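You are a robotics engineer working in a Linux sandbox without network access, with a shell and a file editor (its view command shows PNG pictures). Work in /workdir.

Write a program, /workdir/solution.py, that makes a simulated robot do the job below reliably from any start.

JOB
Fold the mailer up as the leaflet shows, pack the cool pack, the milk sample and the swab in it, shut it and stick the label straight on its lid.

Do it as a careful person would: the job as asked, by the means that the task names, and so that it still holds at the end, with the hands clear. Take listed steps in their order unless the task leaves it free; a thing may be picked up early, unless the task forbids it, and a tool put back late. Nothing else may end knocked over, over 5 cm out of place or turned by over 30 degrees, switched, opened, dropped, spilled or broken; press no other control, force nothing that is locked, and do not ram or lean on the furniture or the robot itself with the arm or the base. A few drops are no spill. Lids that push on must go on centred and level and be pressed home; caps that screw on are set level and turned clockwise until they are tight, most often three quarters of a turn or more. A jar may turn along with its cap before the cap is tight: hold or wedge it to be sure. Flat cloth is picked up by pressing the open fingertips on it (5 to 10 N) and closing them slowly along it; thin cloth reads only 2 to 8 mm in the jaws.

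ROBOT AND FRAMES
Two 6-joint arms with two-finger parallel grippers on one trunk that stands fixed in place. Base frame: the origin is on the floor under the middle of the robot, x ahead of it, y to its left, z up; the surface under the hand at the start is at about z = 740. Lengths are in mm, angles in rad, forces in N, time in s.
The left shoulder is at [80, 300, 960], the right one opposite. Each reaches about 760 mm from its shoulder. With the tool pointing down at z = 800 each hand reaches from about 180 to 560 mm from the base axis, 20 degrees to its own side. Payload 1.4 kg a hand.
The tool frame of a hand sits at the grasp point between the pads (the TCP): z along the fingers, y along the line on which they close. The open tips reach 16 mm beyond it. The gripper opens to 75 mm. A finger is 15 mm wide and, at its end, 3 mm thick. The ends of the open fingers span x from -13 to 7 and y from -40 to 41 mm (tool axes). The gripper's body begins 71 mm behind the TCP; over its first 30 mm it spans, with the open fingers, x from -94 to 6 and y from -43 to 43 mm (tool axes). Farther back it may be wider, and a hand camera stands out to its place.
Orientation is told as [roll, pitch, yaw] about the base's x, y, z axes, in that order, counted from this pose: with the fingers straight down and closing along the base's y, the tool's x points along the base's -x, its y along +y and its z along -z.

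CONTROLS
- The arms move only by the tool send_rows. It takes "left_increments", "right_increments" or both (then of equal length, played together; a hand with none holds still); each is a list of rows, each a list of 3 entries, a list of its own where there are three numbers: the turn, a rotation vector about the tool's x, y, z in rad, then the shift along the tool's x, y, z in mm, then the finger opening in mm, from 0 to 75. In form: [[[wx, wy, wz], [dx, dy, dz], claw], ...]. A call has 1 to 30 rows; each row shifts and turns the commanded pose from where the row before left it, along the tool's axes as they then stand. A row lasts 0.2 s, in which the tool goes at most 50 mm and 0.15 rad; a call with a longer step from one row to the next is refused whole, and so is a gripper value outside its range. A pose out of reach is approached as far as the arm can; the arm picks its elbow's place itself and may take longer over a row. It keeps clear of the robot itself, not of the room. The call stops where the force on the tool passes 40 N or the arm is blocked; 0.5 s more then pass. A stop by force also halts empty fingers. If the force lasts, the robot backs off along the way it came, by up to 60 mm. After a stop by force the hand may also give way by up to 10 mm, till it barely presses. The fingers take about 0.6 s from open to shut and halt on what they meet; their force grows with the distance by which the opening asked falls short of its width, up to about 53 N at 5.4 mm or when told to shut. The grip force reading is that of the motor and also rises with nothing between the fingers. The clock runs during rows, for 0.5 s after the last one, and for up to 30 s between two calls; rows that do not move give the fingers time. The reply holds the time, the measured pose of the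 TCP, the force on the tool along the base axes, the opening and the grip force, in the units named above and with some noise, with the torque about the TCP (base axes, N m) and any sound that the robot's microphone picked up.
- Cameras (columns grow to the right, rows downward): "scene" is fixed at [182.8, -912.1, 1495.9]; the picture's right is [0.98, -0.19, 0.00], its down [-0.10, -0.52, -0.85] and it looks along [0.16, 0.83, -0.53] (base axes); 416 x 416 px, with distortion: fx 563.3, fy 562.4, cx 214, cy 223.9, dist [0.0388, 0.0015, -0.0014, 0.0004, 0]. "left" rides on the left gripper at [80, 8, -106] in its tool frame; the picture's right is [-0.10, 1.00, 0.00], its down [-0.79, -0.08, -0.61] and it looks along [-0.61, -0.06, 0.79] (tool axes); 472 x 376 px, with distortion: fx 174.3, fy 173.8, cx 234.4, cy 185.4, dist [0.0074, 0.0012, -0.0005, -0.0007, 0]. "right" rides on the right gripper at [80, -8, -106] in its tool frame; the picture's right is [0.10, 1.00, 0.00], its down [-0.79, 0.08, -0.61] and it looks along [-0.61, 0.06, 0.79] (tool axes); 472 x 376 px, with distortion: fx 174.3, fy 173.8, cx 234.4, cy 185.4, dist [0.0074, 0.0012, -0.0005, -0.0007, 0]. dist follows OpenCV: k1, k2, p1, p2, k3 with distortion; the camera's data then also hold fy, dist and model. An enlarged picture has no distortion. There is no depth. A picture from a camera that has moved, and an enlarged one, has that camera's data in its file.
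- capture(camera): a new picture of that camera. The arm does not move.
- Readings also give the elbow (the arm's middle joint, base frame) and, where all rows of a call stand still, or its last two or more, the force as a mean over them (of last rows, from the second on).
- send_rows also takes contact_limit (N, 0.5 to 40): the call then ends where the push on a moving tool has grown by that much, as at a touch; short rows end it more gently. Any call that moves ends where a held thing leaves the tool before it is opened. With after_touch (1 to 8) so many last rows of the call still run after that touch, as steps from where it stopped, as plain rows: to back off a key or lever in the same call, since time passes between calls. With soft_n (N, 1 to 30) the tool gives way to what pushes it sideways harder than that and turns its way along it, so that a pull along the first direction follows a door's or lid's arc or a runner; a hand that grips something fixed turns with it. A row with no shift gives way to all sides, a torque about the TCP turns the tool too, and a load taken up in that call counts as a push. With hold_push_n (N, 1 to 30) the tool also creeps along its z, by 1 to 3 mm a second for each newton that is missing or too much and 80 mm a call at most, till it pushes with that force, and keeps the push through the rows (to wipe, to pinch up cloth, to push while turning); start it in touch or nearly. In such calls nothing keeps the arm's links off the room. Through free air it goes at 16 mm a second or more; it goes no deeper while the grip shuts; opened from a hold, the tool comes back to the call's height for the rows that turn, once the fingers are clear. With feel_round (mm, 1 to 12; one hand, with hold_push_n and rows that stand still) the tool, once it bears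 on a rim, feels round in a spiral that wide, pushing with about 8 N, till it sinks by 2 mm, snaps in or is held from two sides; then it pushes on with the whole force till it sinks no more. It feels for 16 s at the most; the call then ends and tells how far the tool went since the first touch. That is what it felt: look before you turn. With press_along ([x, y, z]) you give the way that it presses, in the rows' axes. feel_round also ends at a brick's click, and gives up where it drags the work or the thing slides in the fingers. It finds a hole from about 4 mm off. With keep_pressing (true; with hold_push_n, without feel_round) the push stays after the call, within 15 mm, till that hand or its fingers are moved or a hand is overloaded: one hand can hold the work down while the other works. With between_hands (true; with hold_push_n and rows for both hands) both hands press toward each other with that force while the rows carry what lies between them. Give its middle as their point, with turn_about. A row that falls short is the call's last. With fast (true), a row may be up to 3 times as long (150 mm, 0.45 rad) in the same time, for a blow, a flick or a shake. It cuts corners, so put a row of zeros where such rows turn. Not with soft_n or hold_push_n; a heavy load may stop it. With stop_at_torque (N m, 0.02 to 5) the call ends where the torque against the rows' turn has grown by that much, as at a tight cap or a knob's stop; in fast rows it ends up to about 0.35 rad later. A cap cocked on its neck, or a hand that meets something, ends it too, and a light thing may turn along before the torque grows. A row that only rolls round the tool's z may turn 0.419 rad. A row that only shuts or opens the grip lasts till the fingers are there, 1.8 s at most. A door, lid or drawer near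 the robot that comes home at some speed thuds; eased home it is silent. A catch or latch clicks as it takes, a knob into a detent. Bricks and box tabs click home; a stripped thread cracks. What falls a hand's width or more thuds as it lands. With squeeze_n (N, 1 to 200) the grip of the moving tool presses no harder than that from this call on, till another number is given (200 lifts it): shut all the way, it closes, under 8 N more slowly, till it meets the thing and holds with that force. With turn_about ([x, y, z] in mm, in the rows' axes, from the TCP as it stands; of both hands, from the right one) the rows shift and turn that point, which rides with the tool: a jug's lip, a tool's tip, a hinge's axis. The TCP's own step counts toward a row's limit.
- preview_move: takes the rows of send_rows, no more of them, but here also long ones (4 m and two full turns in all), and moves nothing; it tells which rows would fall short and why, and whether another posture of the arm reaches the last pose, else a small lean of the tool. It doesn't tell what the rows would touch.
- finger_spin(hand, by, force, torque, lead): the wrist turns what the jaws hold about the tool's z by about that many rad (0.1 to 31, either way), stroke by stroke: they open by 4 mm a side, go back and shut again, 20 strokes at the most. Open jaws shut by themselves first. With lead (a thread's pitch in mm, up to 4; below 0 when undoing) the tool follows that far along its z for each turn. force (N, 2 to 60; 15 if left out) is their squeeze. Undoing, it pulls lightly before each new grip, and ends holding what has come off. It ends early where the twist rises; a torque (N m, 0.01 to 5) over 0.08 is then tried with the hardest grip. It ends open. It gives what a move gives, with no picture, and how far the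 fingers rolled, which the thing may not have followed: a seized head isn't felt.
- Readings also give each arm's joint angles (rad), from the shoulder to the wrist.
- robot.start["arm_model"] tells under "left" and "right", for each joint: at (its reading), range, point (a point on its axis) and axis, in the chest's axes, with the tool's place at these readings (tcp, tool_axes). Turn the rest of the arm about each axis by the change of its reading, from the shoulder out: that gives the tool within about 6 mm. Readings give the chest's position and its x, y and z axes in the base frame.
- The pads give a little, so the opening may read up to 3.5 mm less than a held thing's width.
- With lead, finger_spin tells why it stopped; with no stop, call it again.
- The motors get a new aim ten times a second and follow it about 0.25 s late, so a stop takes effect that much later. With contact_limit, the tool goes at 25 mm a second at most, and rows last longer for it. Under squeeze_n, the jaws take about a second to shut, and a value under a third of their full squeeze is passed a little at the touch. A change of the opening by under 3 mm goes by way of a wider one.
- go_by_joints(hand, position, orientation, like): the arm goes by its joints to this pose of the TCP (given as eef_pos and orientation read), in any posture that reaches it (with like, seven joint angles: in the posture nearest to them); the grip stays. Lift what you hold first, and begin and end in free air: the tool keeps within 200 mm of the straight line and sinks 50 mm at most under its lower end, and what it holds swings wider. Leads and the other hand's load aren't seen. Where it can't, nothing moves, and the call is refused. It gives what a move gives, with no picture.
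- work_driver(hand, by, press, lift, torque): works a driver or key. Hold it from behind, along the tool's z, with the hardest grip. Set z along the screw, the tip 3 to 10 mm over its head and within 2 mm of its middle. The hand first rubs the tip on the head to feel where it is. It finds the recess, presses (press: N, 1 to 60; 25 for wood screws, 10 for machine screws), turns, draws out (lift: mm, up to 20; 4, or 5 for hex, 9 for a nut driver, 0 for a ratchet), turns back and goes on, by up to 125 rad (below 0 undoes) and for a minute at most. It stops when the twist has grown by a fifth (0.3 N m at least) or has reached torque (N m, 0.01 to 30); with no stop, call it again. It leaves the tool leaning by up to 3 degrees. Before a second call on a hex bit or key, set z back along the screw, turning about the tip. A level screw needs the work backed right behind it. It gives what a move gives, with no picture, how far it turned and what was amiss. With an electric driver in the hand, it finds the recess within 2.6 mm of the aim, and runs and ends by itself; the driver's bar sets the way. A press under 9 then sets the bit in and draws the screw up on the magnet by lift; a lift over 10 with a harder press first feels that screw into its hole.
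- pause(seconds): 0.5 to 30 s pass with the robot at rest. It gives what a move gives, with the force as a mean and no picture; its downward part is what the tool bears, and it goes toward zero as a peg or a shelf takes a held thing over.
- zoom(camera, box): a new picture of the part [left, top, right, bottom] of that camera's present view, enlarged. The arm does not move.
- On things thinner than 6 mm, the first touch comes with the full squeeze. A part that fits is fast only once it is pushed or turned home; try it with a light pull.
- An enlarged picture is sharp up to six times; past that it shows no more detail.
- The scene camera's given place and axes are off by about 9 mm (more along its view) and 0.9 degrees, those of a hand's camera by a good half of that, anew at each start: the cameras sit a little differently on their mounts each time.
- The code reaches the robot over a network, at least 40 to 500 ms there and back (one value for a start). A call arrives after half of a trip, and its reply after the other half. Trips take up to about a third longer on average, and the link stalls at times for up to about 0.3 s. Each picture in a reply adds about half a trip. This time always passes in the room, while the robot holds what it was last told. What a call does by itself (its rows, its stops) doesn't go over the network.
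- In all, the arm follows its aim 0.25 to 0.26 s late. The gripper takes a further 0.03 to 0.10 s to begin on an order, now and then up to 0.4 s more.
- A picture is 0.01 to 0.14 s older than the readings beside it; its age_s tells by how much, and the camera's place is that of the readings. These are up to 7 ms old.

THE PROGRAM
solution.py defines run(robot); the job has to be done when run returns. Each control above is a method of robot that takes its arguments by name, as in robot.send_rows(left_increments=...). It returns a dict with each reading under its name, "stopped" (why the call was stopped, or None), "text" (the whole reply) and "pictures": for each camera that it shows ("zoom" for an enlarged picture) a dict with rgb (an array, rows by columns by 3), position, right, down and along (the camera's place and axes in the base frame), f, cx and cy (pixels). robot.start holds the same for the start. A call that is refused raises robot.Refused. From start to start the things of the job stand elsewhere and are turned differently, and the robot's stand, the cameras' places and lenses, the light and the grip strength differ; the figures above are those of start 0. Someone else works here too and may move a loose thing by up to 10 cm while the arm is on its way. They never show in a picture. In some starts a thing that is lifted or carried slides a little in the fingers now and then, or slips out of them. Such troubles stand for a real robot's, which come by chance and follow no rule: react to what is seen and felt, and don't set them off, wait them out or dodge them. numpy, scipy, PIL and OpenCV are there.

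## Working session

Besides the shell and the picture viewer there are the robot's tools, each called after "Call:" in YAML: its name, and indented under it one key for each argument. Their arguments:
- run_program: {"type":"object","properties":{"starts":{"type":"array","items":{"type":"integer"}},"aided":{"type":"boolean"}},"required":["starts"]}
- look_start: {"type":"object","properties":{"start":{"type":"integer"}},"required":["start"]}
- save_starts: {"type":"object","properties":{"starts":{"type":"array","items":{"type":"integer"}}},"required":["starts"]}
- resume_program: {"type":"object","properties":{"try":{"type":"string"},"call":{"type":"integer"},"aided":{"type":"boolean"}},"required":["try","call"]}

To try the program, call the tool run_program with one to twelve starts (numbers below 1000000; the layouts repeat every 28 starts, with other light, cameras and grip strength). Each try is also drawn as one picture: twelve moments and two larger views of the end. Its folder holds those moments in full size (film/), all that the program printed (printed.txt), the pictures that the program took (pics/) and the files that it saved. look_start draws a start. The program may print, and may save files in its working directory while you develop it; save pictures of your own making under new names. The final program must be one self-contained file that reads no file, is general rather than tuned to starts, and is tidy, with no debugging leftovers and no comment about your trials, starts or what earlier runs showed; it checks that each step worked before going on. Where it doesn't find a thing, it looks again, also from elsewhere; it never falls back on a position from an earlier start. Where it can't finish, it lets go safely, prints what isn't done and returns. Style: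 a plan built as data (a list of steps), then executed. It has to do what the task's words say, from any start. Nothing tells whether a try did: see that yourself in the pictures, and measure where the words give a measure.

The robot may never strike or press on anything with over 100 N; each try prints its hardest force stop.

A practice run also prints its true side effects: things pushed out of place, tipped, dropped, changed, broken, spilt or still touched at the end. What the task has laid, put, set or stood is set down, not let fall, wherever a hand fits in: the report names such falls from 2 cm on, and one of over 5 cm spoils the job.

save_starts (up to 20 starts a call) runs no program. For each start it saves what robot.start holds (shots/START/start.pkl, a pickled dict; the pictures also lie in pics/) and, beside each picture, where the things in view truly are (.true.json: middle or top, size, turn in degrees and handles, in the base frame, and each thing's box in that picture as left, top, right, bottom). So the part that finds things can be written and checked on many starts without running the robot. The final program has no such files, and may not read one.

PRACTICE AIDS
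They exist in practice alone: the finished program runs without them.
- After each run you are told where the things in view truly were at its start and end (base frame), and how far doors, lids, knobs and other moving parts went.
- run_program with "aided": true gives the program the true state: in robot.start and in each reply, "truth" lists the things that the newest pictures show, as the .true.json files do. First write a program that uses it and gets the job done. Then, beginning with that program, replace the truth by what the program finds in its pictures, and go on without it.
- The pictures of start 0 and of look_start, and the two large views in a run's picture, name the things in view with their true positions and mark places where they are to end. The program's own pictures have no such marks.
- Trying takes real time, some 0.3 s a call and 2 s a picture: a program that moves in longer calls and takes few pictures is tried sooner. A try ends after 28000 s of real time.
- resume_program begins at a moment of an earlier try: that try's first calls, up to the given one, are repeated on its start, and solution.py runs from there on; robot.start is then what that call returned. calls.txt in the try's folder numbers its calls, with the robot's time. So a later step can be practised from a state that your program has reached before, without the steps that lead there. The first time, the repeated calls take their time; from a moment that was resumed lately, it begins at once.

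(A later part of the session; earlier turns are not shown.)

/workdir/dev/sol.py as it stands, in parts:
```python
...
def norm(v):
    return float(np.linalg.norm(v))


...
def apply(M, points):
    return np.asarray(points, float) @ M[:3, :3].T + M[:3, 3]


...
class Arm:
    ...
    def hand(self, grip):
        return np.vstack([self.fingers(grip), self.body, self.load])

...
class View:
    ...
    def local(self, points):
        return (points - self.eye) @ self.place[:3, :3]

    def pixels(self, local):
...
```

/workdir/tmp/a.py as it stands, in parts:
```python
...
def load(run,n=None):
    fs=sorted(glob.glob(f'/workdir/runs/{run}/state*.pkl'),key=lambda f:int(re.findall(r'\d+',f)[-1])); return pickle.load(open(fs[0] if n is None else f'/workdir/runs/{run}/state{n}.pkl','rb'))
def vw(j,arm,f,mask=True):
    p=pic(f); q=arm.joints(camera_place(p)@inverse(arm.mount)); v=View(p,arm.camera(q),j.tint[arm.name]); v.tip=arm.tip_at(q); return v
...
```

View /workdir/tmp/m.png

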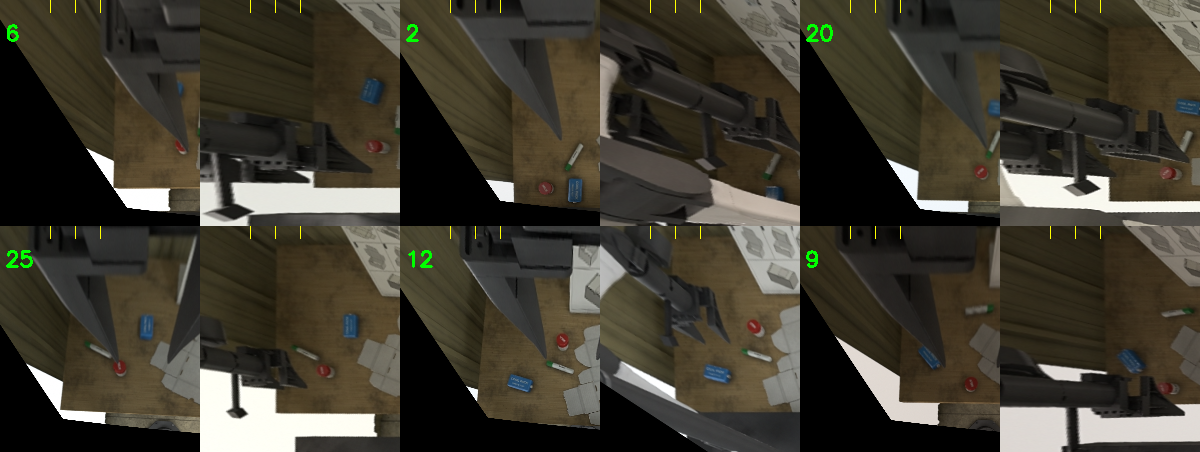

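```bash
cd /workdir && for s in 10 19 25; do echo == $s; sed -n '/## 11 lift/,/## 12/p' runs/072_start$s/log.txt | grep -v "travel\|pv" | cut -c1-120 | grep -v "^=\|## 1[12] " | head -20; done; cat > tmp/b.py <<'E'
from a import *
j=load('072_start12'); v=vw(j,j.left,'/workdir/runs/072_start12/pics/179_zoom.png'); im=cv2.imread('/workdir/runs/072_start12/pics/179_zoom.png')
H=j.left.hand(66); L=v.local(apply(v.tip,H)); k=L[:,2]>20; sz=10*v.focal[0]*np.linalg.norm(L,axis=1)/L[:,2]**2; px=v.pixels(L); bad=k&(np.linalg.norm(px-(236,230),axis=1)<np.minimum(sz,300)); print(H[bad],L[bad],px[bad],sz[bad],v.focal,v.centre,v.distortion)
E
cd tmp; python b.py
```

```text
== 10
371 press r[-1 -19 0]e[-1 1 -0]d19 | 
374 prise l[-1 193 1]e[-1 4 -1]g59.9 | 
375 prise l[-0 185 1]e[-0 -0 -1]d30g60.6 r[-2 -17 1]e[-2 3 1]d15 | 
376 prise l[-0 177 32]e[-0 0 -3]d29g60.6 r[-2 -17 1]e[-2 3 1]d15 | lt=14 li=15
377 prise l[4 148 52]e[4 -15 -2]g59.7 r[-1 -18 1]e[-1 2 0]d14 | lt=-0 li=3
378 prise l[-1 197 51]e[-1 -2 -2]g59.7 r[-1 -19 1]e[-1 1 0]d20 | 
## 386 look (1.2,-0.4,0.2) drift2 lo=0 lt=-0 li=3 | err front-5 
## TROUBLE 386 sol.Trouble: the left inner still lies on the table @ check_raised:1657 < lift_side:1727 < perform:1964
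## 392 look (1.2,-0.6,0.2) drift1 | err front-6 
395 press r[-1 -20 1]e[-1 0 0]d19 | 
398 prise l[-0 193 1]e[-0 4 -2]g60.2 | 
399 prise l[0 184 2]e[0 -1 -0]d29g60.7 r[-2 -16 1]e[-2 4 1]d15 | 
400 prise l[-0 175 33]e[-0 -2 -2]d26g60.4 r[-2 -16 1]e[-2 4 1]d14 | lt=14 li=20
401 prise l[-0 162 50]e[-0 -0 -3]d14g60.0 r[-2 -17 1]e[-2 3 0]d14 | lt=17 li=35
402 prise l[-0 199 51]e[-0 0 -2]g59.7 r[-1 -19 1]e[-1 1 0]d20 | lt=4 li=14
## 410 look (1.4,-0.2,0.2) drift1 lo=0 lt=4 li=14 | err front-5 
== 19
380 press r[-0 -23 -0]e[-0 -3 -1]d16 | 
383 prise l[2 194 1]e[2 4 -1]g60.7 | 
384 prise l[2 184 2]e[2 -1 -0]d29g61.2 r[-1 -20 1]e[-1 -0 0]d21 | 
385 prise l[2 176 34]e[2 -1 -0]d28g61.2 r[-1 -21 1]e[-1 -1 0]d20 | li=17 lt=14
386 prise l[4 149 52]e[4 -14 -1]g60.4 r[-0 -22 0]e[-0 -2 -0]d15 | li=2 lt=-2
387 prise l[-0 199 54]e[-0 1 1]g60.4 r[-0 -23 0]e[-0 -3 -0]d15 | 
## 395 look (1.5,-0.5,-0.3) drift2 lo=0 lt=-2 li=2 | err front-6 
## TROUBLE 395 sol.Trouble: the left inner still lies on the table @ check_raised:1657 < lift_side:1727 < perform:1964
## 401 look (1.5,-0.3,-0.3) drift2 | err front-5 
404 press r[-1 -23 0]e[-1 -3 -0]d16 | 
407 prise l[1 189 2]e[1 -0 -0]g60.5 | 
408 prise l[1 184 3]e[1 -2 1]d29g61.4 r[-2 -19 1]e[-2 1 0]d20 | 
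409 prise l[1 175 35]e[1 -1 0]d27g61.3 r[-2 -19 1]e[-2 1 0]d19 | li=18 lt=14
410 prise l[1 162 53]e[1 -1 0]d14g60.5 r[-2 -20 0]e[-2 -0 -0]d15 | li=36 lo=3
411 prise l[-1 200 54]e[-1 1 0]g60.2 r[-2 -21 0]e[-2 -1 -0]d17 | li=14 lo=0 lt=2
## 419 look (1.5,-0.1,-0.2) drift1 lo=0 lt=2 li=14 | err front-6 li-9 
== 25
344 press r[-1 -23 -0]e[-1 -3 -1]d19 | 
347 prise l[1 187 2]e[1 -2 -0]g60.4 | 
348 prise l[1 184 3]e[1 -1 1]d28g61.3 r[-2 -20 0]e[-2 -0 -0]d19 | 
349 prise l[5 151 38]e[5 -26 4]g60.3 r[-2 -20 1]e[-2 -0 0]d19 | 
350 prise l[-1 200 37]e[-1 2 2]g60.3 r[-1 -23 -0]e[-1 -3 -1]d18 | 
351 prise l[3 188 1]e[3 -2 -1]g60.8 | 
352 prise l[3 184 2]e[3 -1 0]d27g61.5 r[-2 -20 1]e[-2 -0 0]d20 | 
353 prise l[3 176 34]e[3 -1 -1]d26g61.1 r[-2 -20 0]e[-2 -0 -0]d19 | li=16 lt=16
354 prise l[3 152 54]e[3 -11 0]g60.5 r[-2 -22 0]e[-2 -2 -0]d16 | li=1 lt=-0
355 prise l[-1 198 54]e[-1 -0 0]g60.5 r[-1 -23 -0]e[-1 -3 -1]d19 | 
## 363 look (1.0,0.6,0.3) drift1 lo=0 lt=-0 li=1 | err 
## TROUBLE 363 sol.Trouble: the left inner still lies on the table @ check_raised:1657 < lift_side:1727 < perform:1964
## 369 look (1.1,0.6,0.4) drift1 | err 
372 press r[-2 -23 -0]e[-2 -3 -1]d18 | 
375 prise l[2 187 2]e[2 -3 -1]g60.5 | 
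376 prise l[3 184 2]e[3 -2 0]d27g61.4 r[-4 -20 1]e[-4 -0 0]d21 | 
377 prise l[2 175 33]e[2 -2 -1]d25g61.1 r[-3 -20 1]e[-3 -0 0]d20 | li=17 lt=16
378 prise l[2 162 51]e[2 -0 -2]d13g60.7 r[-3 -22 1]e[-3 -2 0]d17 | li=21 lt=28 lo=2
379 prise l[-0 201 54]e[-0 3 0]g60.6 r[-3 -23 0]e[-3 -3 -0]d19 | li=6 lt=9 lo=0
## 387 look (1.2,0.5,0.3) drift1 lo=0 lt=9 li=6 | err 
[[  73.    8. -117.]
 [  73.    8. -117.]
 [  73.    8. -117.]] [[ 6.5  0.8 22.1]
 [ 6.5  0.8 22.1]
 [ 6.5  0.8 22.1]] [[331.1 320.1]
 [331.1 320.1]
 [331.1 320.1]] [170.5 170.5 170.5] [361.4 361.4] [224.1 306.3] [0. 0. 0. 0. 0.]
```

```bash
cd /workdir; ls; wc -l src/*; cat src/a_geometry.py src/b_arm.py src/c_mailer.py
```

```text
dev
pics
runs
shots
solution.py
src
src_old
start0
tmp
   151 src/a_geometry.py
   188 src/b_arm.py
   167 src/c_mailer.py
    49 src/c_things.py
   205 src/d_rig.py
   327 src/e_vision.py
   223 src/f_bench.py
   329 src/g_hands.py
   329 src/h_job.py
    50 src/i_plan.py
  2018 total
"""Fold a mailer, pack it, shut it and label it.

Lengths are in mm, forces in N, angles in degrees unless they are joint angles or
rotation vectors.  The mailer's frame has its origin on the table under the middle of
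the floor panel, u toward the lid, v to the left and z up.
"""
import re
from collections import namedtuple
from contextlib import suppress

import cv2
import numpy as np
from scipy.ndimage import gaussian_filter, gaussian_filter1d, map_coordinates
from scipy.optimize import least_squares
from scipy.spatial import cKDTree
from scipy.spatial.transform import Rotation


class Trouble(Exception):
    """Something did not go as the step needs it."""


class NoRoute(Trouble):
    """A hand can't get there from where it is."""


# ---------------------------------------------------------------- geometry

def vec(*values):
    return np.array(values, float)


U, V, UP, NONE = vec(1, 0, 0), vec(0, 1, 0), vec(0, 0, 1), vec(0, 0, 0)
TABLE = 740.0


def sin(degrees):
    return np.sin(np.radians(degrees))


def cos(degrees):
    return np.cos(np.radians(degrees))


def wrap(degrees, period=360):
    return (degrees + period / 2) % period - period / 2


def norm(v):
    return float(np.linalg.norm(v))


def unit(v):
    return v / np.maximum(np.linalg.norm(v, axis=-1, keepdims=True), 1e-9)


def cross(a, b):
    ahead, behind = [1, 2, 0], [2, 0, 1]
    return a[..., ahead] * b[..., behind] - a[..., behind] * b[..., ahead]


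def rot(rotvec):
    return cv2.Rodrigues(np.asarray(rotvec, float))[0]


def rotvec_of(R):
    return Rotation.from_matrix(R).as_rotvec()


def about(axis, degrees):
    return rot(axis * np.radians(degrees))


def pose(p=NONE, R=np.eye(3)):
    M = np.eye(4)
    M[:3, :3], M[:3, 3] = R, p
    return M


def inverse(M):
    return pose(-M[:3, 3] @ M[:3, :3], M[:3, :3].T)


def apply(M, points):
    return np.asarray(points, float) @ M[:3, :3].T + M[:3, 3]


def twist(x):
    return pose(x[3:6], rot(x[:3]))


def blend(A, B, t):
    turn = rotvec_of(A[:3, :3].T @ B[:3, :3])
    return pose(A[:3, 3] * (1 - t) + B[:3, 3] * t, A[:3, :3] @ rot(turn * t))


def on_table(x, y, yaw):
    return pose((x, y, TABLE), about(UP, yaw))


def heading(M):
    return np.degrees(np.arctan2(M[1, 0], M[0, 0]))


FINGERS_DOWN = np.diag([-1.0, 1, -1])


def stance(yaw=0, lean_u=0, lean_v=0):
    """Fingers down, turned by yaw, with the hand's body leaning toward +u and +v."""
    up = unit(vec(np.tan(np.radians(lean_u)), np.tan(np.radians(lean_v)), 1))
    lean = rot(unit(cross(UP, up)) * np.arccos(up[2]))
    return lean @ about(UP, yaw) @ FINGERS_DOWN


def spaced(a, b, step):
    """Points from a to b, both included, at most step apart."""
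    return np.linspace(a, b, int(np.ceil(norm(np.subtract(b, a)) / step)) + 1)


def lattice(low, high, step):
    """A grid of points over a rectangle or a box, indexed like its axes."""
    axes = (np.arange(a, b + step / 2, step) for a, b in zip(low, high))
    return np.stack(np.meshgrid(*axes, indexing="ij"), -1)


def within(polygon, points):
    """Which of the points lie in the polygon."""
    a, b = polygon, np.roll(polygon, -1, 0)
    x, y = points[:, :1], points[:, 1:2]
    slope = (b[:, 0] - a[:, 0]) / (b[:, 1] - a[:, 1] + 1e-9)
    crossed = ((a[:, 1] > y) != (b[:, 1] > y)) & (x < a[:, 0] + (y - a[:, 1]) * slope)
    return crossed.sum(1) % 2 == 1


def sleeve(sections, step):
    """Points on a solid given by rectangles (z, x0, x1, y0, y1)."""
    points = []
    for lower, upper in zip(sections, sections[1:]):
        for z, x0, x1, y0, y1 in spaced(lower, upper, step):
            corners = np.array([(x0, y0, z), (x1, y0, z), (x1, y1, z), (x0, y1, z)])
            points += [spaced(a, b, step) for a, b in zip(corners, np.roll(corners, 1, 0))]
    for z, x0, x1, y0, y1 in (sections[0], sections[-1]):
        points += [spaced((x0, y, z), (x1, y, z), step) for y in spaced(y0, y1, step)]
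    return np.vstack(points)


def block(length, width, height, step=10):
    """Points on a box that stands on the origin."""
    return sleeve([(z, -length / 2, length / 2, -width / 2, width / 2) for z in (0, height)], step)


# ---------------------------------------------------------------- the arms

FOREARM, FOREARM_BEND = np.hypot(245, 60), np.arctan2(60, 245)
JOINT_LOW = vec(-2.583, -1.536, 0.45, -1.536, 0.035, -2.059)
JOINT_HIGH = vec(3.019, 2.059, 3.054, 1.536, 3.107, 2.059)
JOINT_STIFFNESS = vec(300, 300, 300, 13, 13, 11)
MOST_GIVE = 45   # an arm that trails its command by much more counts as blocked
JOINT_PLAY = vec(3, 4, 5, 6, 5, 6)
LINK_RADII = np.r_[[34] * 9, 52, [38] * 3, [36] * 3, [39] * 3]
TCP_TO_TIP = pose((0, 0, 16))
CAMERA_PLACE = vec(91, -8, -135)
NO_POINTS = np.zeros((0, 3))


def off_beam(points):
    """Distance from the cross beam that carries the arms; below zero inside it."""
    ahead, beyond = points[:, 0] - 165, abs(points[:, 2] - 827) - 40
    return np.hypot(ahead.clip(0), beyond.clip(0)) + np.maximum(ahead, beyond).clip(None, 0)


def finger_points(side, step):
    """One shut finger, seen from the fingertips."""
    sections = [(0, -5, 2.5), (-16, -19, 5), (-24, -25, 6.5), (-46, -43, 16), (-68, -94, 25),
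                (-76, -94, 25)]
    return sleeve([(z, x, min(6, 5 - z / 16), 0, y * side) for z, x, y in sections], step)


class Arm:
    """Kinematics of one arm, what it was last told, and where that truly puts its fingertips."""

    FINGERS = {(side, fine): finger_points(side, 2 if fine else 11)
               for side in (1, -1) for fine in (True, False)}

    def __init__(self, name):
        self.name, self.side = name, 1 if name == "left" else -1
        self.faults = FAULTS_USUAL.copy()
        self.sent = self.aim = self.mount = None
        self.push, self.grip = NONE, 75.0
        self.engaged = self.astray = False
        x, y, z = CAMERA_PLACE * (1, self.side, 1)
        self.body = np.vstack([
            sleeve([(-76, -94, 6, -43, 43), (-98, -94, 6, -43, 43)], 15),
            sleeve([(-98, -72, -16, -28, 28), (-205, -72, -16, -28, 28)], 15),
            block(36, 32, 36, 18) + (x, y, z - 18), spaced((-16, y, z), (x, y, z), 9)])
        self.load = NO_POINTS

    def chain(self, q):
        """Tool pose, joint points and joint axes at these joint angles."""
        s = self.side
        R1 = rot(UP * -s * q[0])
        R2, R3, R4 = (R1 @ rot(V * a) for a in np.cumsum(q[1:4]))
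        R6 = R4 @ rot(U * -s * (q[4] - np.pi / 2)) @ rot(UP * -s * q[5])
        points = np.cumsum([(60, 300 * s, 960), 20 * R1[:, 0], 264 * R2[:, 2],
                            R3 @ (-60, 0, 245), 74 * R4[:, 2], NONE], 0)
        axes = np.array([-s * UP, R1[:, 1], R1[:, 1], R1[:, 1], -s * R4[:, 0], -s * R6[:, 2]])
        return pose(points[5] + R6 @ (44, 0, 166.3), R6), points, axes

    def joints(self, M):
        """Joint angles for a tool pose; out of reach, the elbow comes out overstretched."""
        s, x, z = self.side, M[:3, 0], M[:3, 2]
        wrist = M[:3, 3] - 166.3 * z - 44 * x - (60, 300 * s, 960)
        out = unit(wrist * (1, 1, 0))
        pitch = np.arctan2(z @ out, z[2]) % (2 * np.pi)
        r, h = wrist @ out - 20 - 74 * np.sin(pitch), wrist[2] - 74 * np.cos(pitch)
        stretch = (r * r + h * h - 264 ** 2 - FOREARM ** 2) / (528 * FOREARM)
        elbow = np.arccos(min(max(stretch, -1), 0.99)) - 7 * min(max(stretch - 0.99, 0), 0.2)
        shoulder = np.arctan2(r, h) - np.arctan2(FOREARM * np.sin(elbow), 264 + FOREARM * np.cos(elbow))
        x0 = np.cos(pitch) * out - np.sin(pitch) * UP
        return vec(-s * np.arctan2(out[1], out[0]), shoulder, elbow + FOREARM_BEND,
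                   pitch - shoulder - elbow - FOREARM_BEND,
                   np.pi / 2 + s * np.arcsin(z[1] * out[0] - z[0] * out[1]),
                   -s * np.arctan2(x @ cross(z, x0), x @ x0))

    def slack(self, q, grip):
        """How far a posture is from each joint's limits, in degrees, and from the beam, in mm."""
        M, points, _ = self.chain(q)
        hand = off_beam(apply(M @ TCP_TO_TIP, self.hand(grip))).min()
        return np.r_[np.degrees(q - JOINT_LOW), np.degrees(JOINT_HIGH - q), hand, off_beam(points[4:5]) - 32]

    def reaches(self, tip, margin, grip=0):
        return self.slack(self.posture(tip), grip).min() > margin

    def weight(self, q):
        """Torque of the arm's own weight on each joint."""
        M, points, axes = self.chain(q)
        places = np.vstack([(points[1:4] + points[2:5]) / 2, points[4] + np.outer((20, 90), M[:3, 2])])
        moments = (places - points[:, None]) * vec(1.2, 0.9, 0.45, 0.4, 0.6)[:, None] * 9.81e-3
        moments = (moments * (np.arange(1, 6) >= np.arange(6)[:, None])[..., None]).sum(1)
        return moments[:, 0] * axes[:, 1] - moments[:, 1] * axes[:, 0]

    def true_tool(self, q, faults=None, weight=None):
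        """Where the tool truly is when the joints read q."""
        faults = self.faults if faults is None else faults
        weight = self.weight(q) if weight is None else weight
        stand = pose((300, 0, 800)) @ twist(faults[18:24]) @ pose((-300, 0, -800))
        return stand @ self.chain(q + faults[:6] + faults[12:18] * weight)[0]

    def true_tip(self, read):
        return self.tip_at(self.joints(read))

    def levers(self, q):
        """Joint torque for each newton at the fingertips."""
        M, points, axes = self.chain(q)
        return cross(axes, (apply(M, (0, 0, 16)) - points) / 1000)

    def tip_at(self, q):
        return self.true_tool(q) @ TCP_TO_TIP

    def camera(self, q, faults=None, weight=None):
        """Where the hand's camera truly is when the joints read q."""
        faults = self.faults if faults is None else faults
        return self.true_tool(q, faults, weight) @ self.mount @ twist(faults[6:12])

    def sighting(self, target, R, distance):
        """The fingertips' pose from which the camera has target in the part of its view that is free."""
        eye = (inverse(TCP_TO_TIP) @ self.mount)[:3, 3]
        return pose(target - R @ (eye + distance * vec(-sin(14), 0, cos(14))), R)

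    def posture(self, tip):
        """The joint readings at which the fingertips truly are at tip."""
        q = self.joints(tip @ inverse(TCP_TO_TIP))
        for _ in range(3):
            q = self.joints(tip @ inverse(self.tip_at(q)) @ self.chain(q)[0])
        return q

    def command(self, tip, grip, push):
        """The pose to ask for, so that the soft arm holds its tips at tip while pushing.

        Near the arm's limits the hand leans about its tips by as little as it has to.
        """
        def loaded(lean):
            q = self.posture(tip @ pose(R=about(lean, 1)))
            give = self.levers(q) @ push / JOINT_STIFFNESS
            return q + give * MOST_GIVE / max(1000 * norm(give @ self.levers(q)), MOST_GIVE)

        def strain(lean):
            return np.r_[lean, 10 * (self.slack(loaded(lean), grip) - 4).clip(None, 0)]

        q = loaded(NONE)
        if self.slack(q, grip).min() < 4:
            lean = least_squares(strain, NONE, ftol=1e-3, max_nfev=12).x
            q = loaded(lean)
            if norm(lean) > 16 or self.slack(q, grip).min() < 1:
                raise NoRoute(f"the {self.name} hand can't reach {tip[:3, 3].round()}")
        return self.chain(q)[0]

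    def felt(self, read):
        """The push at the fingertips, told by how far the joints have given way."""
        q = self.joints(read)
        give = self.levers(q) / (JOINT_STIFFNESS * JOINT_PLAY)[:, None]
        return np.linalg.lstsq(give, (self.joints(self.sent) - q) / JOINT_PLAY, rcond=None)[0]

    def fingers(self, grip, fine=False):
        return np.vstack([self.FINGERS[side, fine] + V * side * grip / 2 for side in (1, -1)])

    def hand(self, grip):
        return np.vstack([self.fingers(grip), self.body, self.load])

    def links(self, tip):
        """Points along the middle of the forearm, the wrist and the wrist's motor."""
        _, points, axes = self.chain(self.joints(tip @ inverse(TCP_TO_TIP)))
        return np.vstack([np.linspace(points[2], points[3], 9), np.linspace(points[3], points[4], 4),
                          points[4] + np.outer((22, 44, 66), axes[4] * self.side),
                          points[4] + np.outer((25, 50, 75), tip[:3, 2])])

    def gap(self, tip, grip, tree):
        """Distance from the hand and forearm to the nearest point of the tree."""
        to_hand = tree.query(apply(tip, self.hand(grip)), distance_upper_bound=40)[0]
        to_links = tree.query(self.links(tip), distance_upper_bound=80)[0] - 38
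        return min(to_hand.min(), to_links.min(), 40)

    def link_gap(self, tip, others):
        """Distance between this arm's links and the other arm's."""
        between = np.linalg.norm(self.links(tip)[:, None] - others, axis=2)
        return (between - LINK_RADII - LINK_RADII[:, None]).min()

    def outline(self, tip, grip):
        """Points on the hand and forearm, as an obstacle for the other arm."""
        round_links = self.links(tip)[:, None] + 36 * np.vstack([np.eye(3), -np.eye(3)])
        return np.vstack([apply(tip, self.hand(grip)), round_links.reshape(-1, 3)])


# What an arm's readings are off by: joint offsets, camera mount, sag under weight, stand.
FAULTS_USUAL = np.r_[np.zeros(12), 0, 0.001, 0, 0.011, 0, 0, np.zeros(6)]
FAULTS_SPREAD = np.r_[[0.05] * 6, [0.007] * 3, 4, 4, 8,
                      0.001, 0.002, 0.003, 0.008, 0.005, 0.001, [0.005] * 3, [8] * 3]


# ---------------------------------------------------------------- the mailer

CARD = 2.8
CREASE_STIFFNESS = 0.026   # N mm for each mm of crease and each degree from its rest

Panel = namedtuple("Panel", "parent hinge out crease outline")


def mirrored(half):
    return half + [(u, -v) for u, v in reversed(half) if v]


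def blank_panels():
    """Each panel as it lies in the flat blank; it folds up about hinge, across out."""
    notch = [(-109, 0), (-110.5, 5.5), (-114.5, 9.5), (-120, 11)]
    tuck_corner = [(273, 76), (281, 74.5), (288, 70), (292.5, 63), (294, 55)]
    panels = {
        "floor": (None, NONE, U, 0, mirrored([(-59, 90.6), (59, 90.6)])),
        "front": ("floor", -59 * U, -U, 177, mirrored(notch + [(-120, 88.5), (-59, 88.5)])),
        "back": ("floor", 59 * U, U, 177, mirrored([(59, 88.5), (120, 88.5)])),
        "lid": ("back", 120 * U, U, 162, mirrored([(120, 81), (235, 81)])),
        "tuck": ("lid", 235 * U, U, 152, mirrored([(235, 76)] + tuck_corner))}
    ear = [(62, 87.6), (118, 87.6), (116, 119), (101.5, 143.5), (66, 143.5), (62, 139.5)]
    wing = [(124.5, 79.5), (126.5, 90), (131, 99), (141, 110), (156, 122), (175, 132.5),
            (213.5, 132.5), (231, 79.5)]
    for s in (1, -1):
        for name, parent, u, v, crease, outline in [
                ("front ear", "front", -90, 87.6, 56, [(-u, v) for u, v in ear]),
                ("back ear", "back", 90, 87.6, 56, ear),
                ("wing", "lid", 185, 79.5, 106, wing),
                ("outer", "floor", 0, 90.6, 122, [(-61, 90.6), (61, 90.6), (61, 151.3), (-61, 151.3)]),
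                ("top", ("outer", s), 0, 151.3, 122, [(-59, 151.3), (59, 151.3), (57, 158.8), (-57, 158.8)]),
                ("inner", ("top", s), 0, 158.8, 114, [(-57, 158.8), (57, 158.8), (54, 219.5), (-54, 219.5)])]:
            panels[name, s] = (parent, vec(u, v * s, 0), V * s, crease, [(u, v * s) for u, v in outline])
    return {name: Panel(parent, hinge + UP * CARD / 2, out, crease, np.array(outline, float))
            for name, (parent, hinge, out, crease, outline) in panels.items()}


PANELS = blank_panels()
NAMES = list(PANELS)


def lineage(name):
    """A panel and those whose folding moves it."""
    return [name] + lineage(PANELS[name].parent) if name else []


def offspring(name):
    """A panel and those that its folding moves."""
    return [other for other in NAMES if name in lineage(other)]


def strip(s):
    """The three panels that are rolled into the double wall on side s."""
    return [("outer", s), ("top", s), ("inner", s)]


# The folds in which a strip's three panels stay by themselves.
STRIP_LIFTED = [(0, top, inner) for top in range(0, 25, 4) for inner in (2, 12, 22) if top + inner < 36]
STRIP_SPRUNG = [(outer, *curl) for outer in range(5, 66, 5) for curl in ((15, 3), (30, 5), (42, 35), (50, 62))]
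STRIP_LOCKED = (90, 90, 90)


def title(name):
    return name if isinstance(name, str) else ("left " if name[1] > 0 else "right ") + name[0]


def panel_points(outline, step=8):
    grid = lattice(outline.min(0) + step / 2, outline.max(0), step).reshape(-1, 2)
    rim = [spaced(a, b, step) for a, b in zip(outline, np.roll(outline, 1, 0))]
    flat = np.vstack([grid[within(outline, grid)]] + rim)
    return np.c_[flat, np.full(len(flat), CARD / 2)]


def blank_chart():
    """The number of the panel at each millimetre of the flat blank, counted from (-300, -300)."""
    chart = np.full((601, 601), -1, np.int32)
    for number, panel in enumerate(PANELS.values()):
        cv2.fillPoly(chart, [(panel.outline[:, ::-1] + 300).round().astype(np.int32)], number)
    return chart


def panel_at(points, chart=blank_chart()):
    cells = (np.nan_to_num(points[..., :2]) + 300.5).clip(0, 600).astype(int)
    return chart[cells[..., 0], cells[..., 1]]


def blank_rims(step=7):
    """Points along the sides of all panels: the panel's number, the point and the way outward."""
    rims = []
    for number, panel in enumerate(PANELS.values()):
        for a, b in zip(panel.outline, np.roll(panel.outline, 1, 0)):
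            out = unit(b - a)[::-1] * (1, -1)
            out = -out if within(panel.outline, np.array([(a + b) / 2 + out]))[0] else out
            count = int(norm(b - a) / step)
            rims += [(number, *(a + (b - a) * (i + 0.5) / count), CARD / 2, *out, 0) for i in range(count)]
    rims = np.array(rims)
    return rims[:, 0].astype(int), rims[:, 1:4], rims[:, 4:]


# The edges that an eye can see: each one's panel, its point, the way across it in the
# eye's view, and whether it has something other than the mailer behind it.
Edges = namedtuple("Edges", "panel point across lone")


class Mailer:
    """Where the mailer lies, and how far each of its panels is folded."""

    POINTS = {name: panel_points(panel.outline) for name, panel in PANELS.items()}
    RIMS = blank_rims()
    MOVED_BY = np.array([[hinge in lineage(name) for hinge in NAMES] for name in NAMES])

    def __init__(self, place, angles=None):
        self.place = place
        self.angles = dict.fromkeys(PANELS, 0.0) | (angles or {})

    def bent(self, angles):
        return Mailer(self.place, self.angles | angles)

    def fold(self, name):
        panel = PANELS[name]
        R = about(cross(panel.out, UP), self.angles[name])
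        return pose(panel.hinge - R @ panel.hinge, R)

    def frame(self, name):
        """Takes a point of the flat blank on this panel to the mailer's frame."""
        return self.frame(PANELS[name].parent) @ self.fold(name) if PANELS[name].parent else np.eye(4)

    def frames(self):
        """The frames of all panels, on the table."""
        frames = {None: self.place}
        for name, panel in PANELS.items():
            frames[name] = frames[panel.parent] @ self.fold(name)
        return np.array([frames[name] for name in NAMES])

    def points(self, panels=NAMES):
        return np.vstack([apply(frame, self.POINTS[name]) for frame, name in zip(self.frames(), NAMES) if name in panels])

    def footprint(self, height):
        """Points of the mailer, in its own frame, that are lower than height."""
        points = apply(inverse(self.place), self.points()[::3])
        return points[points[:, 2] < height]

    def edges(self, eye, frames=None, panels=NAMES):
        frames = self.frames() if frames is None else frames
        chosen = np.isin(self.RIMS[0], [NAMES.index(name) for name in panels])
        panel, flat, out = (column[chosen] for column in self.RIMS)
        point, out = (np.einsum("nij,nj->ni", frames[panel, :3, :3], v) for v in (flat, out))
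        point, normal = point + frames[panel, :3, 3], frames[panel, :3, 2]
        facing = (unit(eye - point) * normal).sum(1)
        point += normal * np.sign(facing)[:, None] * CARD / 2
        across = unit(cross(cross(normal, out), point - eye))
        across *= np.sign((across * out).sum(1))[:, None]
        depths = depth_along(frames, eye, point + 3 * across)
        behind, depth = depths.argmin(0), depths.min(0)
        flush = (depth < 8) & ((frames[behind, :3, 2] * normal).sum(1) > cos(25))
        keep = (depth > -5) & ~flush & (abs(facing) > 0.12)
        return Edges(panel[keep], point[keep], across[keep], np.isinf(depth[keep]))


def depth_along(frames, eye, points):
    """For each panel and point: how far beyond the point the ray from eye meets the panel."""
    rays = unit(points - eye) @ frames[:, :3, :3]
    start = (eye - frames[:, None, :3, 3]) @ frames[:, :3, :3]
    far = (CARD / 2 - start[..., 2]) / (rays[..., 2] + 1e-12)
    met = (panel_at(start + far[..., None] * rays) == np.arange(len(frames))[:, None]) & (far > 0)
    return np.where(met, far - np.linalg.norm(points - eye, axis=1), np.inf)
```

```bash
cd /workdir; cat src/c_things.py src/d_rig.py
```

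```text
# ---------------------------------------------------------------- the things to pack

class Mark(namedtuple("Mark", "colour height middle length width round outlined", defaults=[False, True])):
    """A coloured part of a thing, as seen from above; middle is along the thing's x."""

    def distance(self, points):
        """From the part's outline; below zero inside it."""
        corner = self.width / 2 if self.round else 2
        beyond = abs(points - (self.middle, 0)) - (self.length / 2, self.width / 2) + corner
        return np.linalg.norm(beyond.clip(0), axis=-1) + beyond.max(-1).clip(None, 0) - corner


class Item(namedtuple("Item", "length width height grip_height side_lean turns marks")):
    """An item's frame is under its middle, with x along its length."""

    def points(self):
        points = block(self.length, self.width, self.height, 7)
        if self.length == self.width:
            points[:, :2] *= np.minimum(1, self.width / 2 / (np.hypot(*points[:, :2].T) + 1e-9))[:, None]
        return points

    def grasps(self):
        """Poses of the fingertips on the item, each with a cost, the most natural first."""
        grasps = []
        for yaw in self.turns:
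            for back in range(-30, 41, 10):
                for side in np.arange(-self.side_lean, self.side_lean + 1, 8):
                    for along in (0, -10, 10) if self.length > self.width else (0,):
                        R = about(UP, yaw) @ stance(0, -back, side)
                        z = self.grip_height + self.width / 2 * abs(sin(side))
                        p = R[:, 2] * (z - self.height / 2) / R[2, 2] + about(UP, yaw) @ vec(along, 0, self.height / 2)
                        grasps.append((pose(p, R), abs(back) / 15 + abs(side) / 4 + abs(along) / 8))
        return sorted(grasps, key=lambda grasp: grasp[1])


ITEMS = {"cool pack": Item(96, 50, 20, 5, 8, (0, 180), [Mark("blue", 10, 0, 90, 53)]),
         "milk sample": Item(46, 46, 34, 12, 0, range(0, 360, 30), [Mark("red", 28, 0, 48, 48, True)]),
         "swab": Item(113, 20, 17, 3, 24, (0, 180),
                      [Mark("green", 8.5, 44, 28, 20), Mark("pale", 8.5, -14, 88, 18)])}
PACKED = {"cool pack": pose((4, -27, CARD)),
          "milk sample": pose((2, 34, CARD)),
          "swab": pose((0, -17, CARD + 20), about(UP, -45))}

# The label's frame is in its middle, with x along it, away from the end that overhangs the feeder.
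LABEL_MARKS = [Mark("pale", 0, 0, 90, 60), Mark("dark", 0, 74, 40, 100, outlined=False)]
LABEL_LEVEL = TABLE + 75
FEEDER = np.vstack([block(126, 120, 75) + (37, 0, -75), block(100, 70, 4)])

LEAFLET = lattice((0, -220, 0), (0, 220, 330), 14).reshape(-1, 3) @ about(V, 12).T
# ---------------------------------------------------------------- moving

# A waypoint of the fingertips; what is left out stays as it was.
At = namedtuple("At", "p R grip push", defaults=(None,) * 4)
# One row of a move: the pose asked for, the fingertips' aim, the opening and the push.
Order = namedtuple("Order", "sent aim grip push")

HAND_GAP, LINK_GAP, THING_GAP = 18, 22, 14


def row_between(A, B, grip):
    change = inverse(A) @ B
    return [rotvec_of(change[:3, :3]).tolist(), change[:3, 3].tolist(), float(grip)]


def rows_needed(A, B, shift, turn):
    return max(norm(B[:3, 3] - A[:3, 3]) / shift, norm(rotvec_of(A[:3, :3].T @ B[:3, :3])) / turn)


def camera_place(picture):
    axes = np.array([picture["right"], picture["down"], picture["along"]]).T
    return pose(picture["position"], Rotation.from_matrix(axes).as_matrix())


class Rig:
    """Moves the fingertips along waypoints, and finds free routes between them."""

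    def __init__(self, robot):
        self.robot, self.reading, self.clicks = robot, robot.start, 0
        self.left, self.right = Arm("left"), Arm("right")
        self.arm = {1: self.left, -1: self.right}
        self.lens = robot.start["pictures"]
        for arm in self.arm.values():
            arm.mount = inverse(self.read(arm)) @ camera_place(self.lens[arm.name])
            self.take_stock(arm)

    def call(self, name, **arguments):
        try:
            reply = getattr(self.robot, name)(**arguments)
        except self.robot.Refused as refusal:
            raise Trouble(f"{name} was refused: {refusal}")
        if "left_eef_pos" in reply:
            self.reading = reply
            self.clicks += str(reply.get("heard", "")).count("click")
        return reply

    def picture(self, camera, box=None):
        if box is None:
            return self.call("capture", camera=camera)["pictures"][camera]
        return self.call("zoom", camera=camera, box=[int(side) for side in box])["pictures"]["zoom"]

    def read(self, arm):
        turn = Rotation.from_euler("xyz", self.reading[arm.name + "_orientation"])
        return pose(self.reading[arm.name + "_eef_pos"], turn.as_matrix() @ FINGERS_DOWN)

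    def tip(self, arm):
        return arm.tip_at(arm.joints(self.read(arm)))

    def felt(self, arm):
        return arm.felt(self.read(arm))

    def width(self, arm):
        return self.reading[arm.name + "_gripper_width"]

    def take_stock(self, arm):
        arm.sent, arm.aim, arm.push = self.read(arm), self.tip(arm), NONE

    def rein_in(self, arm):
        """After a stop it isn't known exactly what an arm was last told; this tells it anew."""
        self.take_stock(arm)
        with suppress(Trouble):
            self.call("go_by_joints", hand=arm.name, position=list(self.reading[arm.name + "_eef_pos"]),
                      orientation=list(self.reading[arm.name + "_orientation"]))
            arm.astray = False

    def wait(self, seconds):
        self.call("pause", seconds=seconds)

    def move(self, paths, frame=np.eye(4), step=30, **options):
        """Plays each arm's waypoints (given in frame) together, step mm in a row at most."""
        now, orders = {arm: (arm.aim, arm.grip, arm.push) for arm in paths}, []
        for i in range(max(map(len, paths.values()))):
            then, count = {}, 1
            for arm, (tip, grip, push) in now.items():
                at = paths[arm][min(i, len(paths[arm]) - 1)]
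                then[arm] = (pose(tip[:3, 3] if at.p is None else apply(frame, at.p),
                                  tip[:3, :3] if at.R is None else frame[:3, :3] @ at.R),
                             grip if at.grip is None else at.grip,
                             push if at.push is None else frame[:3, :3] @ at.push)
                count = max(count, rows_needed(tip, then[arm][0], step, 0.12), norm(then[arm][2] - push) / 3)
            for t in np.linspace(0, 1, int(np.ceil(count - 1e-6)) + 1)[1:]:
                orders.append({})
                for arm in paths:
                    (A, g0, f0), (B, g1, f1) = now[arm], then[arm]
                    state = blend(A, B, t), g0 + (g1 - g0) * t, f0 + (f1 - f0) * t
                    orders[-1][arm] = Order(arm.command(*state), *state)
            now = then
        self.play(orders, options)

    def play(self, orders, options):
        """Sends the orders as rows.  A stop makes both arms forget what they were told."""
        while orders:
            rows, played = {arm.name + "_increments": [] for arm in orders[0]}, []
            while orders and len(played) < 30:
                need = max(rows_needed(arm.sent, order.sent, 49, 0.145) for arm, order in orders[0].items())
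                for arm, order in orders[0].items():
                    sent = blend(arm.sent, order.sent, 1 / max(np.ceil(need), 1))
                    rows[arm.name + "_increments"].append(row_between(arm.sent, sent, order.grip))
                    arm.sent, arm.aim, arm.grip, arm.push = order._replace(sent=sent)
                played.append(orders[0] if need > 1 else orders.pop(0))
            reply = self.call("send_rows", **rows, **options)
            stopped = reply["stopped"] or ("out of reach" if "out of reach" in reply["text"] else "")
            if stopped:
                idle = {arm: Order(arm.sent, arm.aim, arm.grip, arm.push) for arm in self.arm.values()}
                for arm in self.arm.values():
                    arm.astray = True
                    if reply["stopped"] or f"{arm.name} hand out of reach" in reply["text"]:
                        self.take_stock(arm)
                if "left the tool" not in stopped:
                    raise Trouble(f"a move ended early ({stopped})")
                done = int(re.search(r"row (\d+)", reply["text"])[1])
                orders = [idle | order for order in played[min(done, len(played) - 1):] + orders]

    def beside(self, arm):
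        partner = self.arm[-arm.side]
        return cKDTree(partner.outline(partner.aim, partner.grip)), partner.links(partner.aim)

    def crowded(self, arm, tip, grip):
        """Whether the other arm is near this pose."""
        other, links = self.beside(arm)
        return arm.gap(tip, grip, other) < 40 or arm.link_gap(tip, links) < 55

    def allowed(self, arm, route):
        """Whether the robot itself would follow the route."""
        route = route[::-1][::len(route) // 30 + 1][::-1]
        sent = [arm.sent] + [arm.command(M, arm.grip, NONE) for M in route]
        rows = [row_between(A, B, arm.grip) for A, B in zip(sent, sent[1:])]
        return "fall short" not in self.call("preview_move", **{arm.name + "_increments": rows})["text"]

    def route(self, arm, goal, grip, things, gap=THING_GAP):
        """A short route that is nowhere tighter than it has to be at its own ends.

        It leaves and arrives in a straight line, and goes by the joints in between.
        """
        things, (other, links) = cKDTree(things), self.beside(arm)
        start, goal = (arm.tip_at(arm.joints(arm.command(end, grip, NONE))) for end in (arm.aim, goal))
        grip = max(grip, arm.grip)

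        def room(tip):
            hand = apply(tip, arm.hand(grip))
            return vec(arm.gap(tip, grip, other) - HAND_GAP, arm.link_gap(tip, links) - LINK_GAP,
                       arm.gap(tip, grip, things) - gap, hand[:, 2].min() - TABLE - gap, off_beam(hand).min() - 20)

        def sidings(end, count):
            """Straight ways from an end that lose no room, each with its last posture."""
            least, found = room(end).clip(None, 0) - 2.5, [([end], arm.posture(end))]
            toward = unit((vec(60, 300 * arm.side, 0) - end[:3, 3]) * (1, 1, 0))
            for way in (UP, -end[:3, 2], unit(UP + toward), unit(UP + V * arm.side), unit(UP - U),
                        unit(UP + U), V * arm.side)[:count]:
                line = [end]
                for far in (5, 11, 19, 32, 48, 66, 86, 108, 130, 150):
                    line = line + [pose(way * far) @ end]
                    if (room(line[-1]) < least).any():
                        break
                    if far in (32, 66, 108, 150) and arm.reaches(line[-1], 2, grip):
                        found.append((line, arm.posture(line[-1])))
            return [(line, q) for line, q in found if room(line[-1]).min() > -3] or found

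        def distance(a, b):
            return norm((a - b) * (450, 450, 350, 230, 180, 130))

        def swing(a, b):
            return np.linspace(a, b, 2 + int(distance(a, b) / 20))[1:]

        def length(line):
            return norm(line[-1][:3, 3] - line[0][:3, 3])

        def proposals(count, spreads):
            leaving, arriving, found = sidings(start, count), sidings(goal, count), {}
            for spread in spreads:
                (out, a), (back, b) = (ways[chance.integers(len(ways))] for ways in (leaving, arriving))
                via = a + (b - a) * chance.random(6) + chance.normal(0, spread, 6) if spread else (a + b) / 2
                via = np.clip(via, JOINT_LOW + 0.1, JOINT_HIGH - 0.1)
                found[round(length(out) + length(back) + distance(a, via) + distance(via, b), 3)] = out, a, via, b, back
            return [found[cost] for cost in sorted(found)]

        chance, wide = np.random.default_rng(0), np.repeat([0, 0.15, 0.3, 0.5], 200)
        for count, spreads, slack in ((0, [0], 3), (1, [0] * 80, 3), (7, wide, 3), (7, wide, 8)):
            refused = 0
            for out, a, via, b, back in proposals(count, spreads):
                postures = np.vstack([swing(a, via), swing(via, b)])
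                least = np.minimum(room(out[-1]), room(back[-1])).clip(None, 0) - slack
                if (count > 1 or least.min() > -7) and all((room(arm.tip_at(q)) > least).all() for q in chance.permutation(postures)):
                    route = out[2::2] + [arm.tip_at(q) for q in postures[-3::-2][::-1]] + back[::-2]
                    if self.allowed(arm, route):
                        return route
                    if (refused := refused + 1) > 7:
                        break
        raise NoRoute(f"no free route for the {arm.name} hand")

    def travel(self, arm, goal, grip, things, gap=THING_GAP):
        if arm.astray:
            self.rein_in(arm)
        route = self.route(arm, goal, grip, things, gap)
        self.move({arm: [At(M[:3, 3], M[:3, :3], grip, NONE) for M in route]}, step=44)
```

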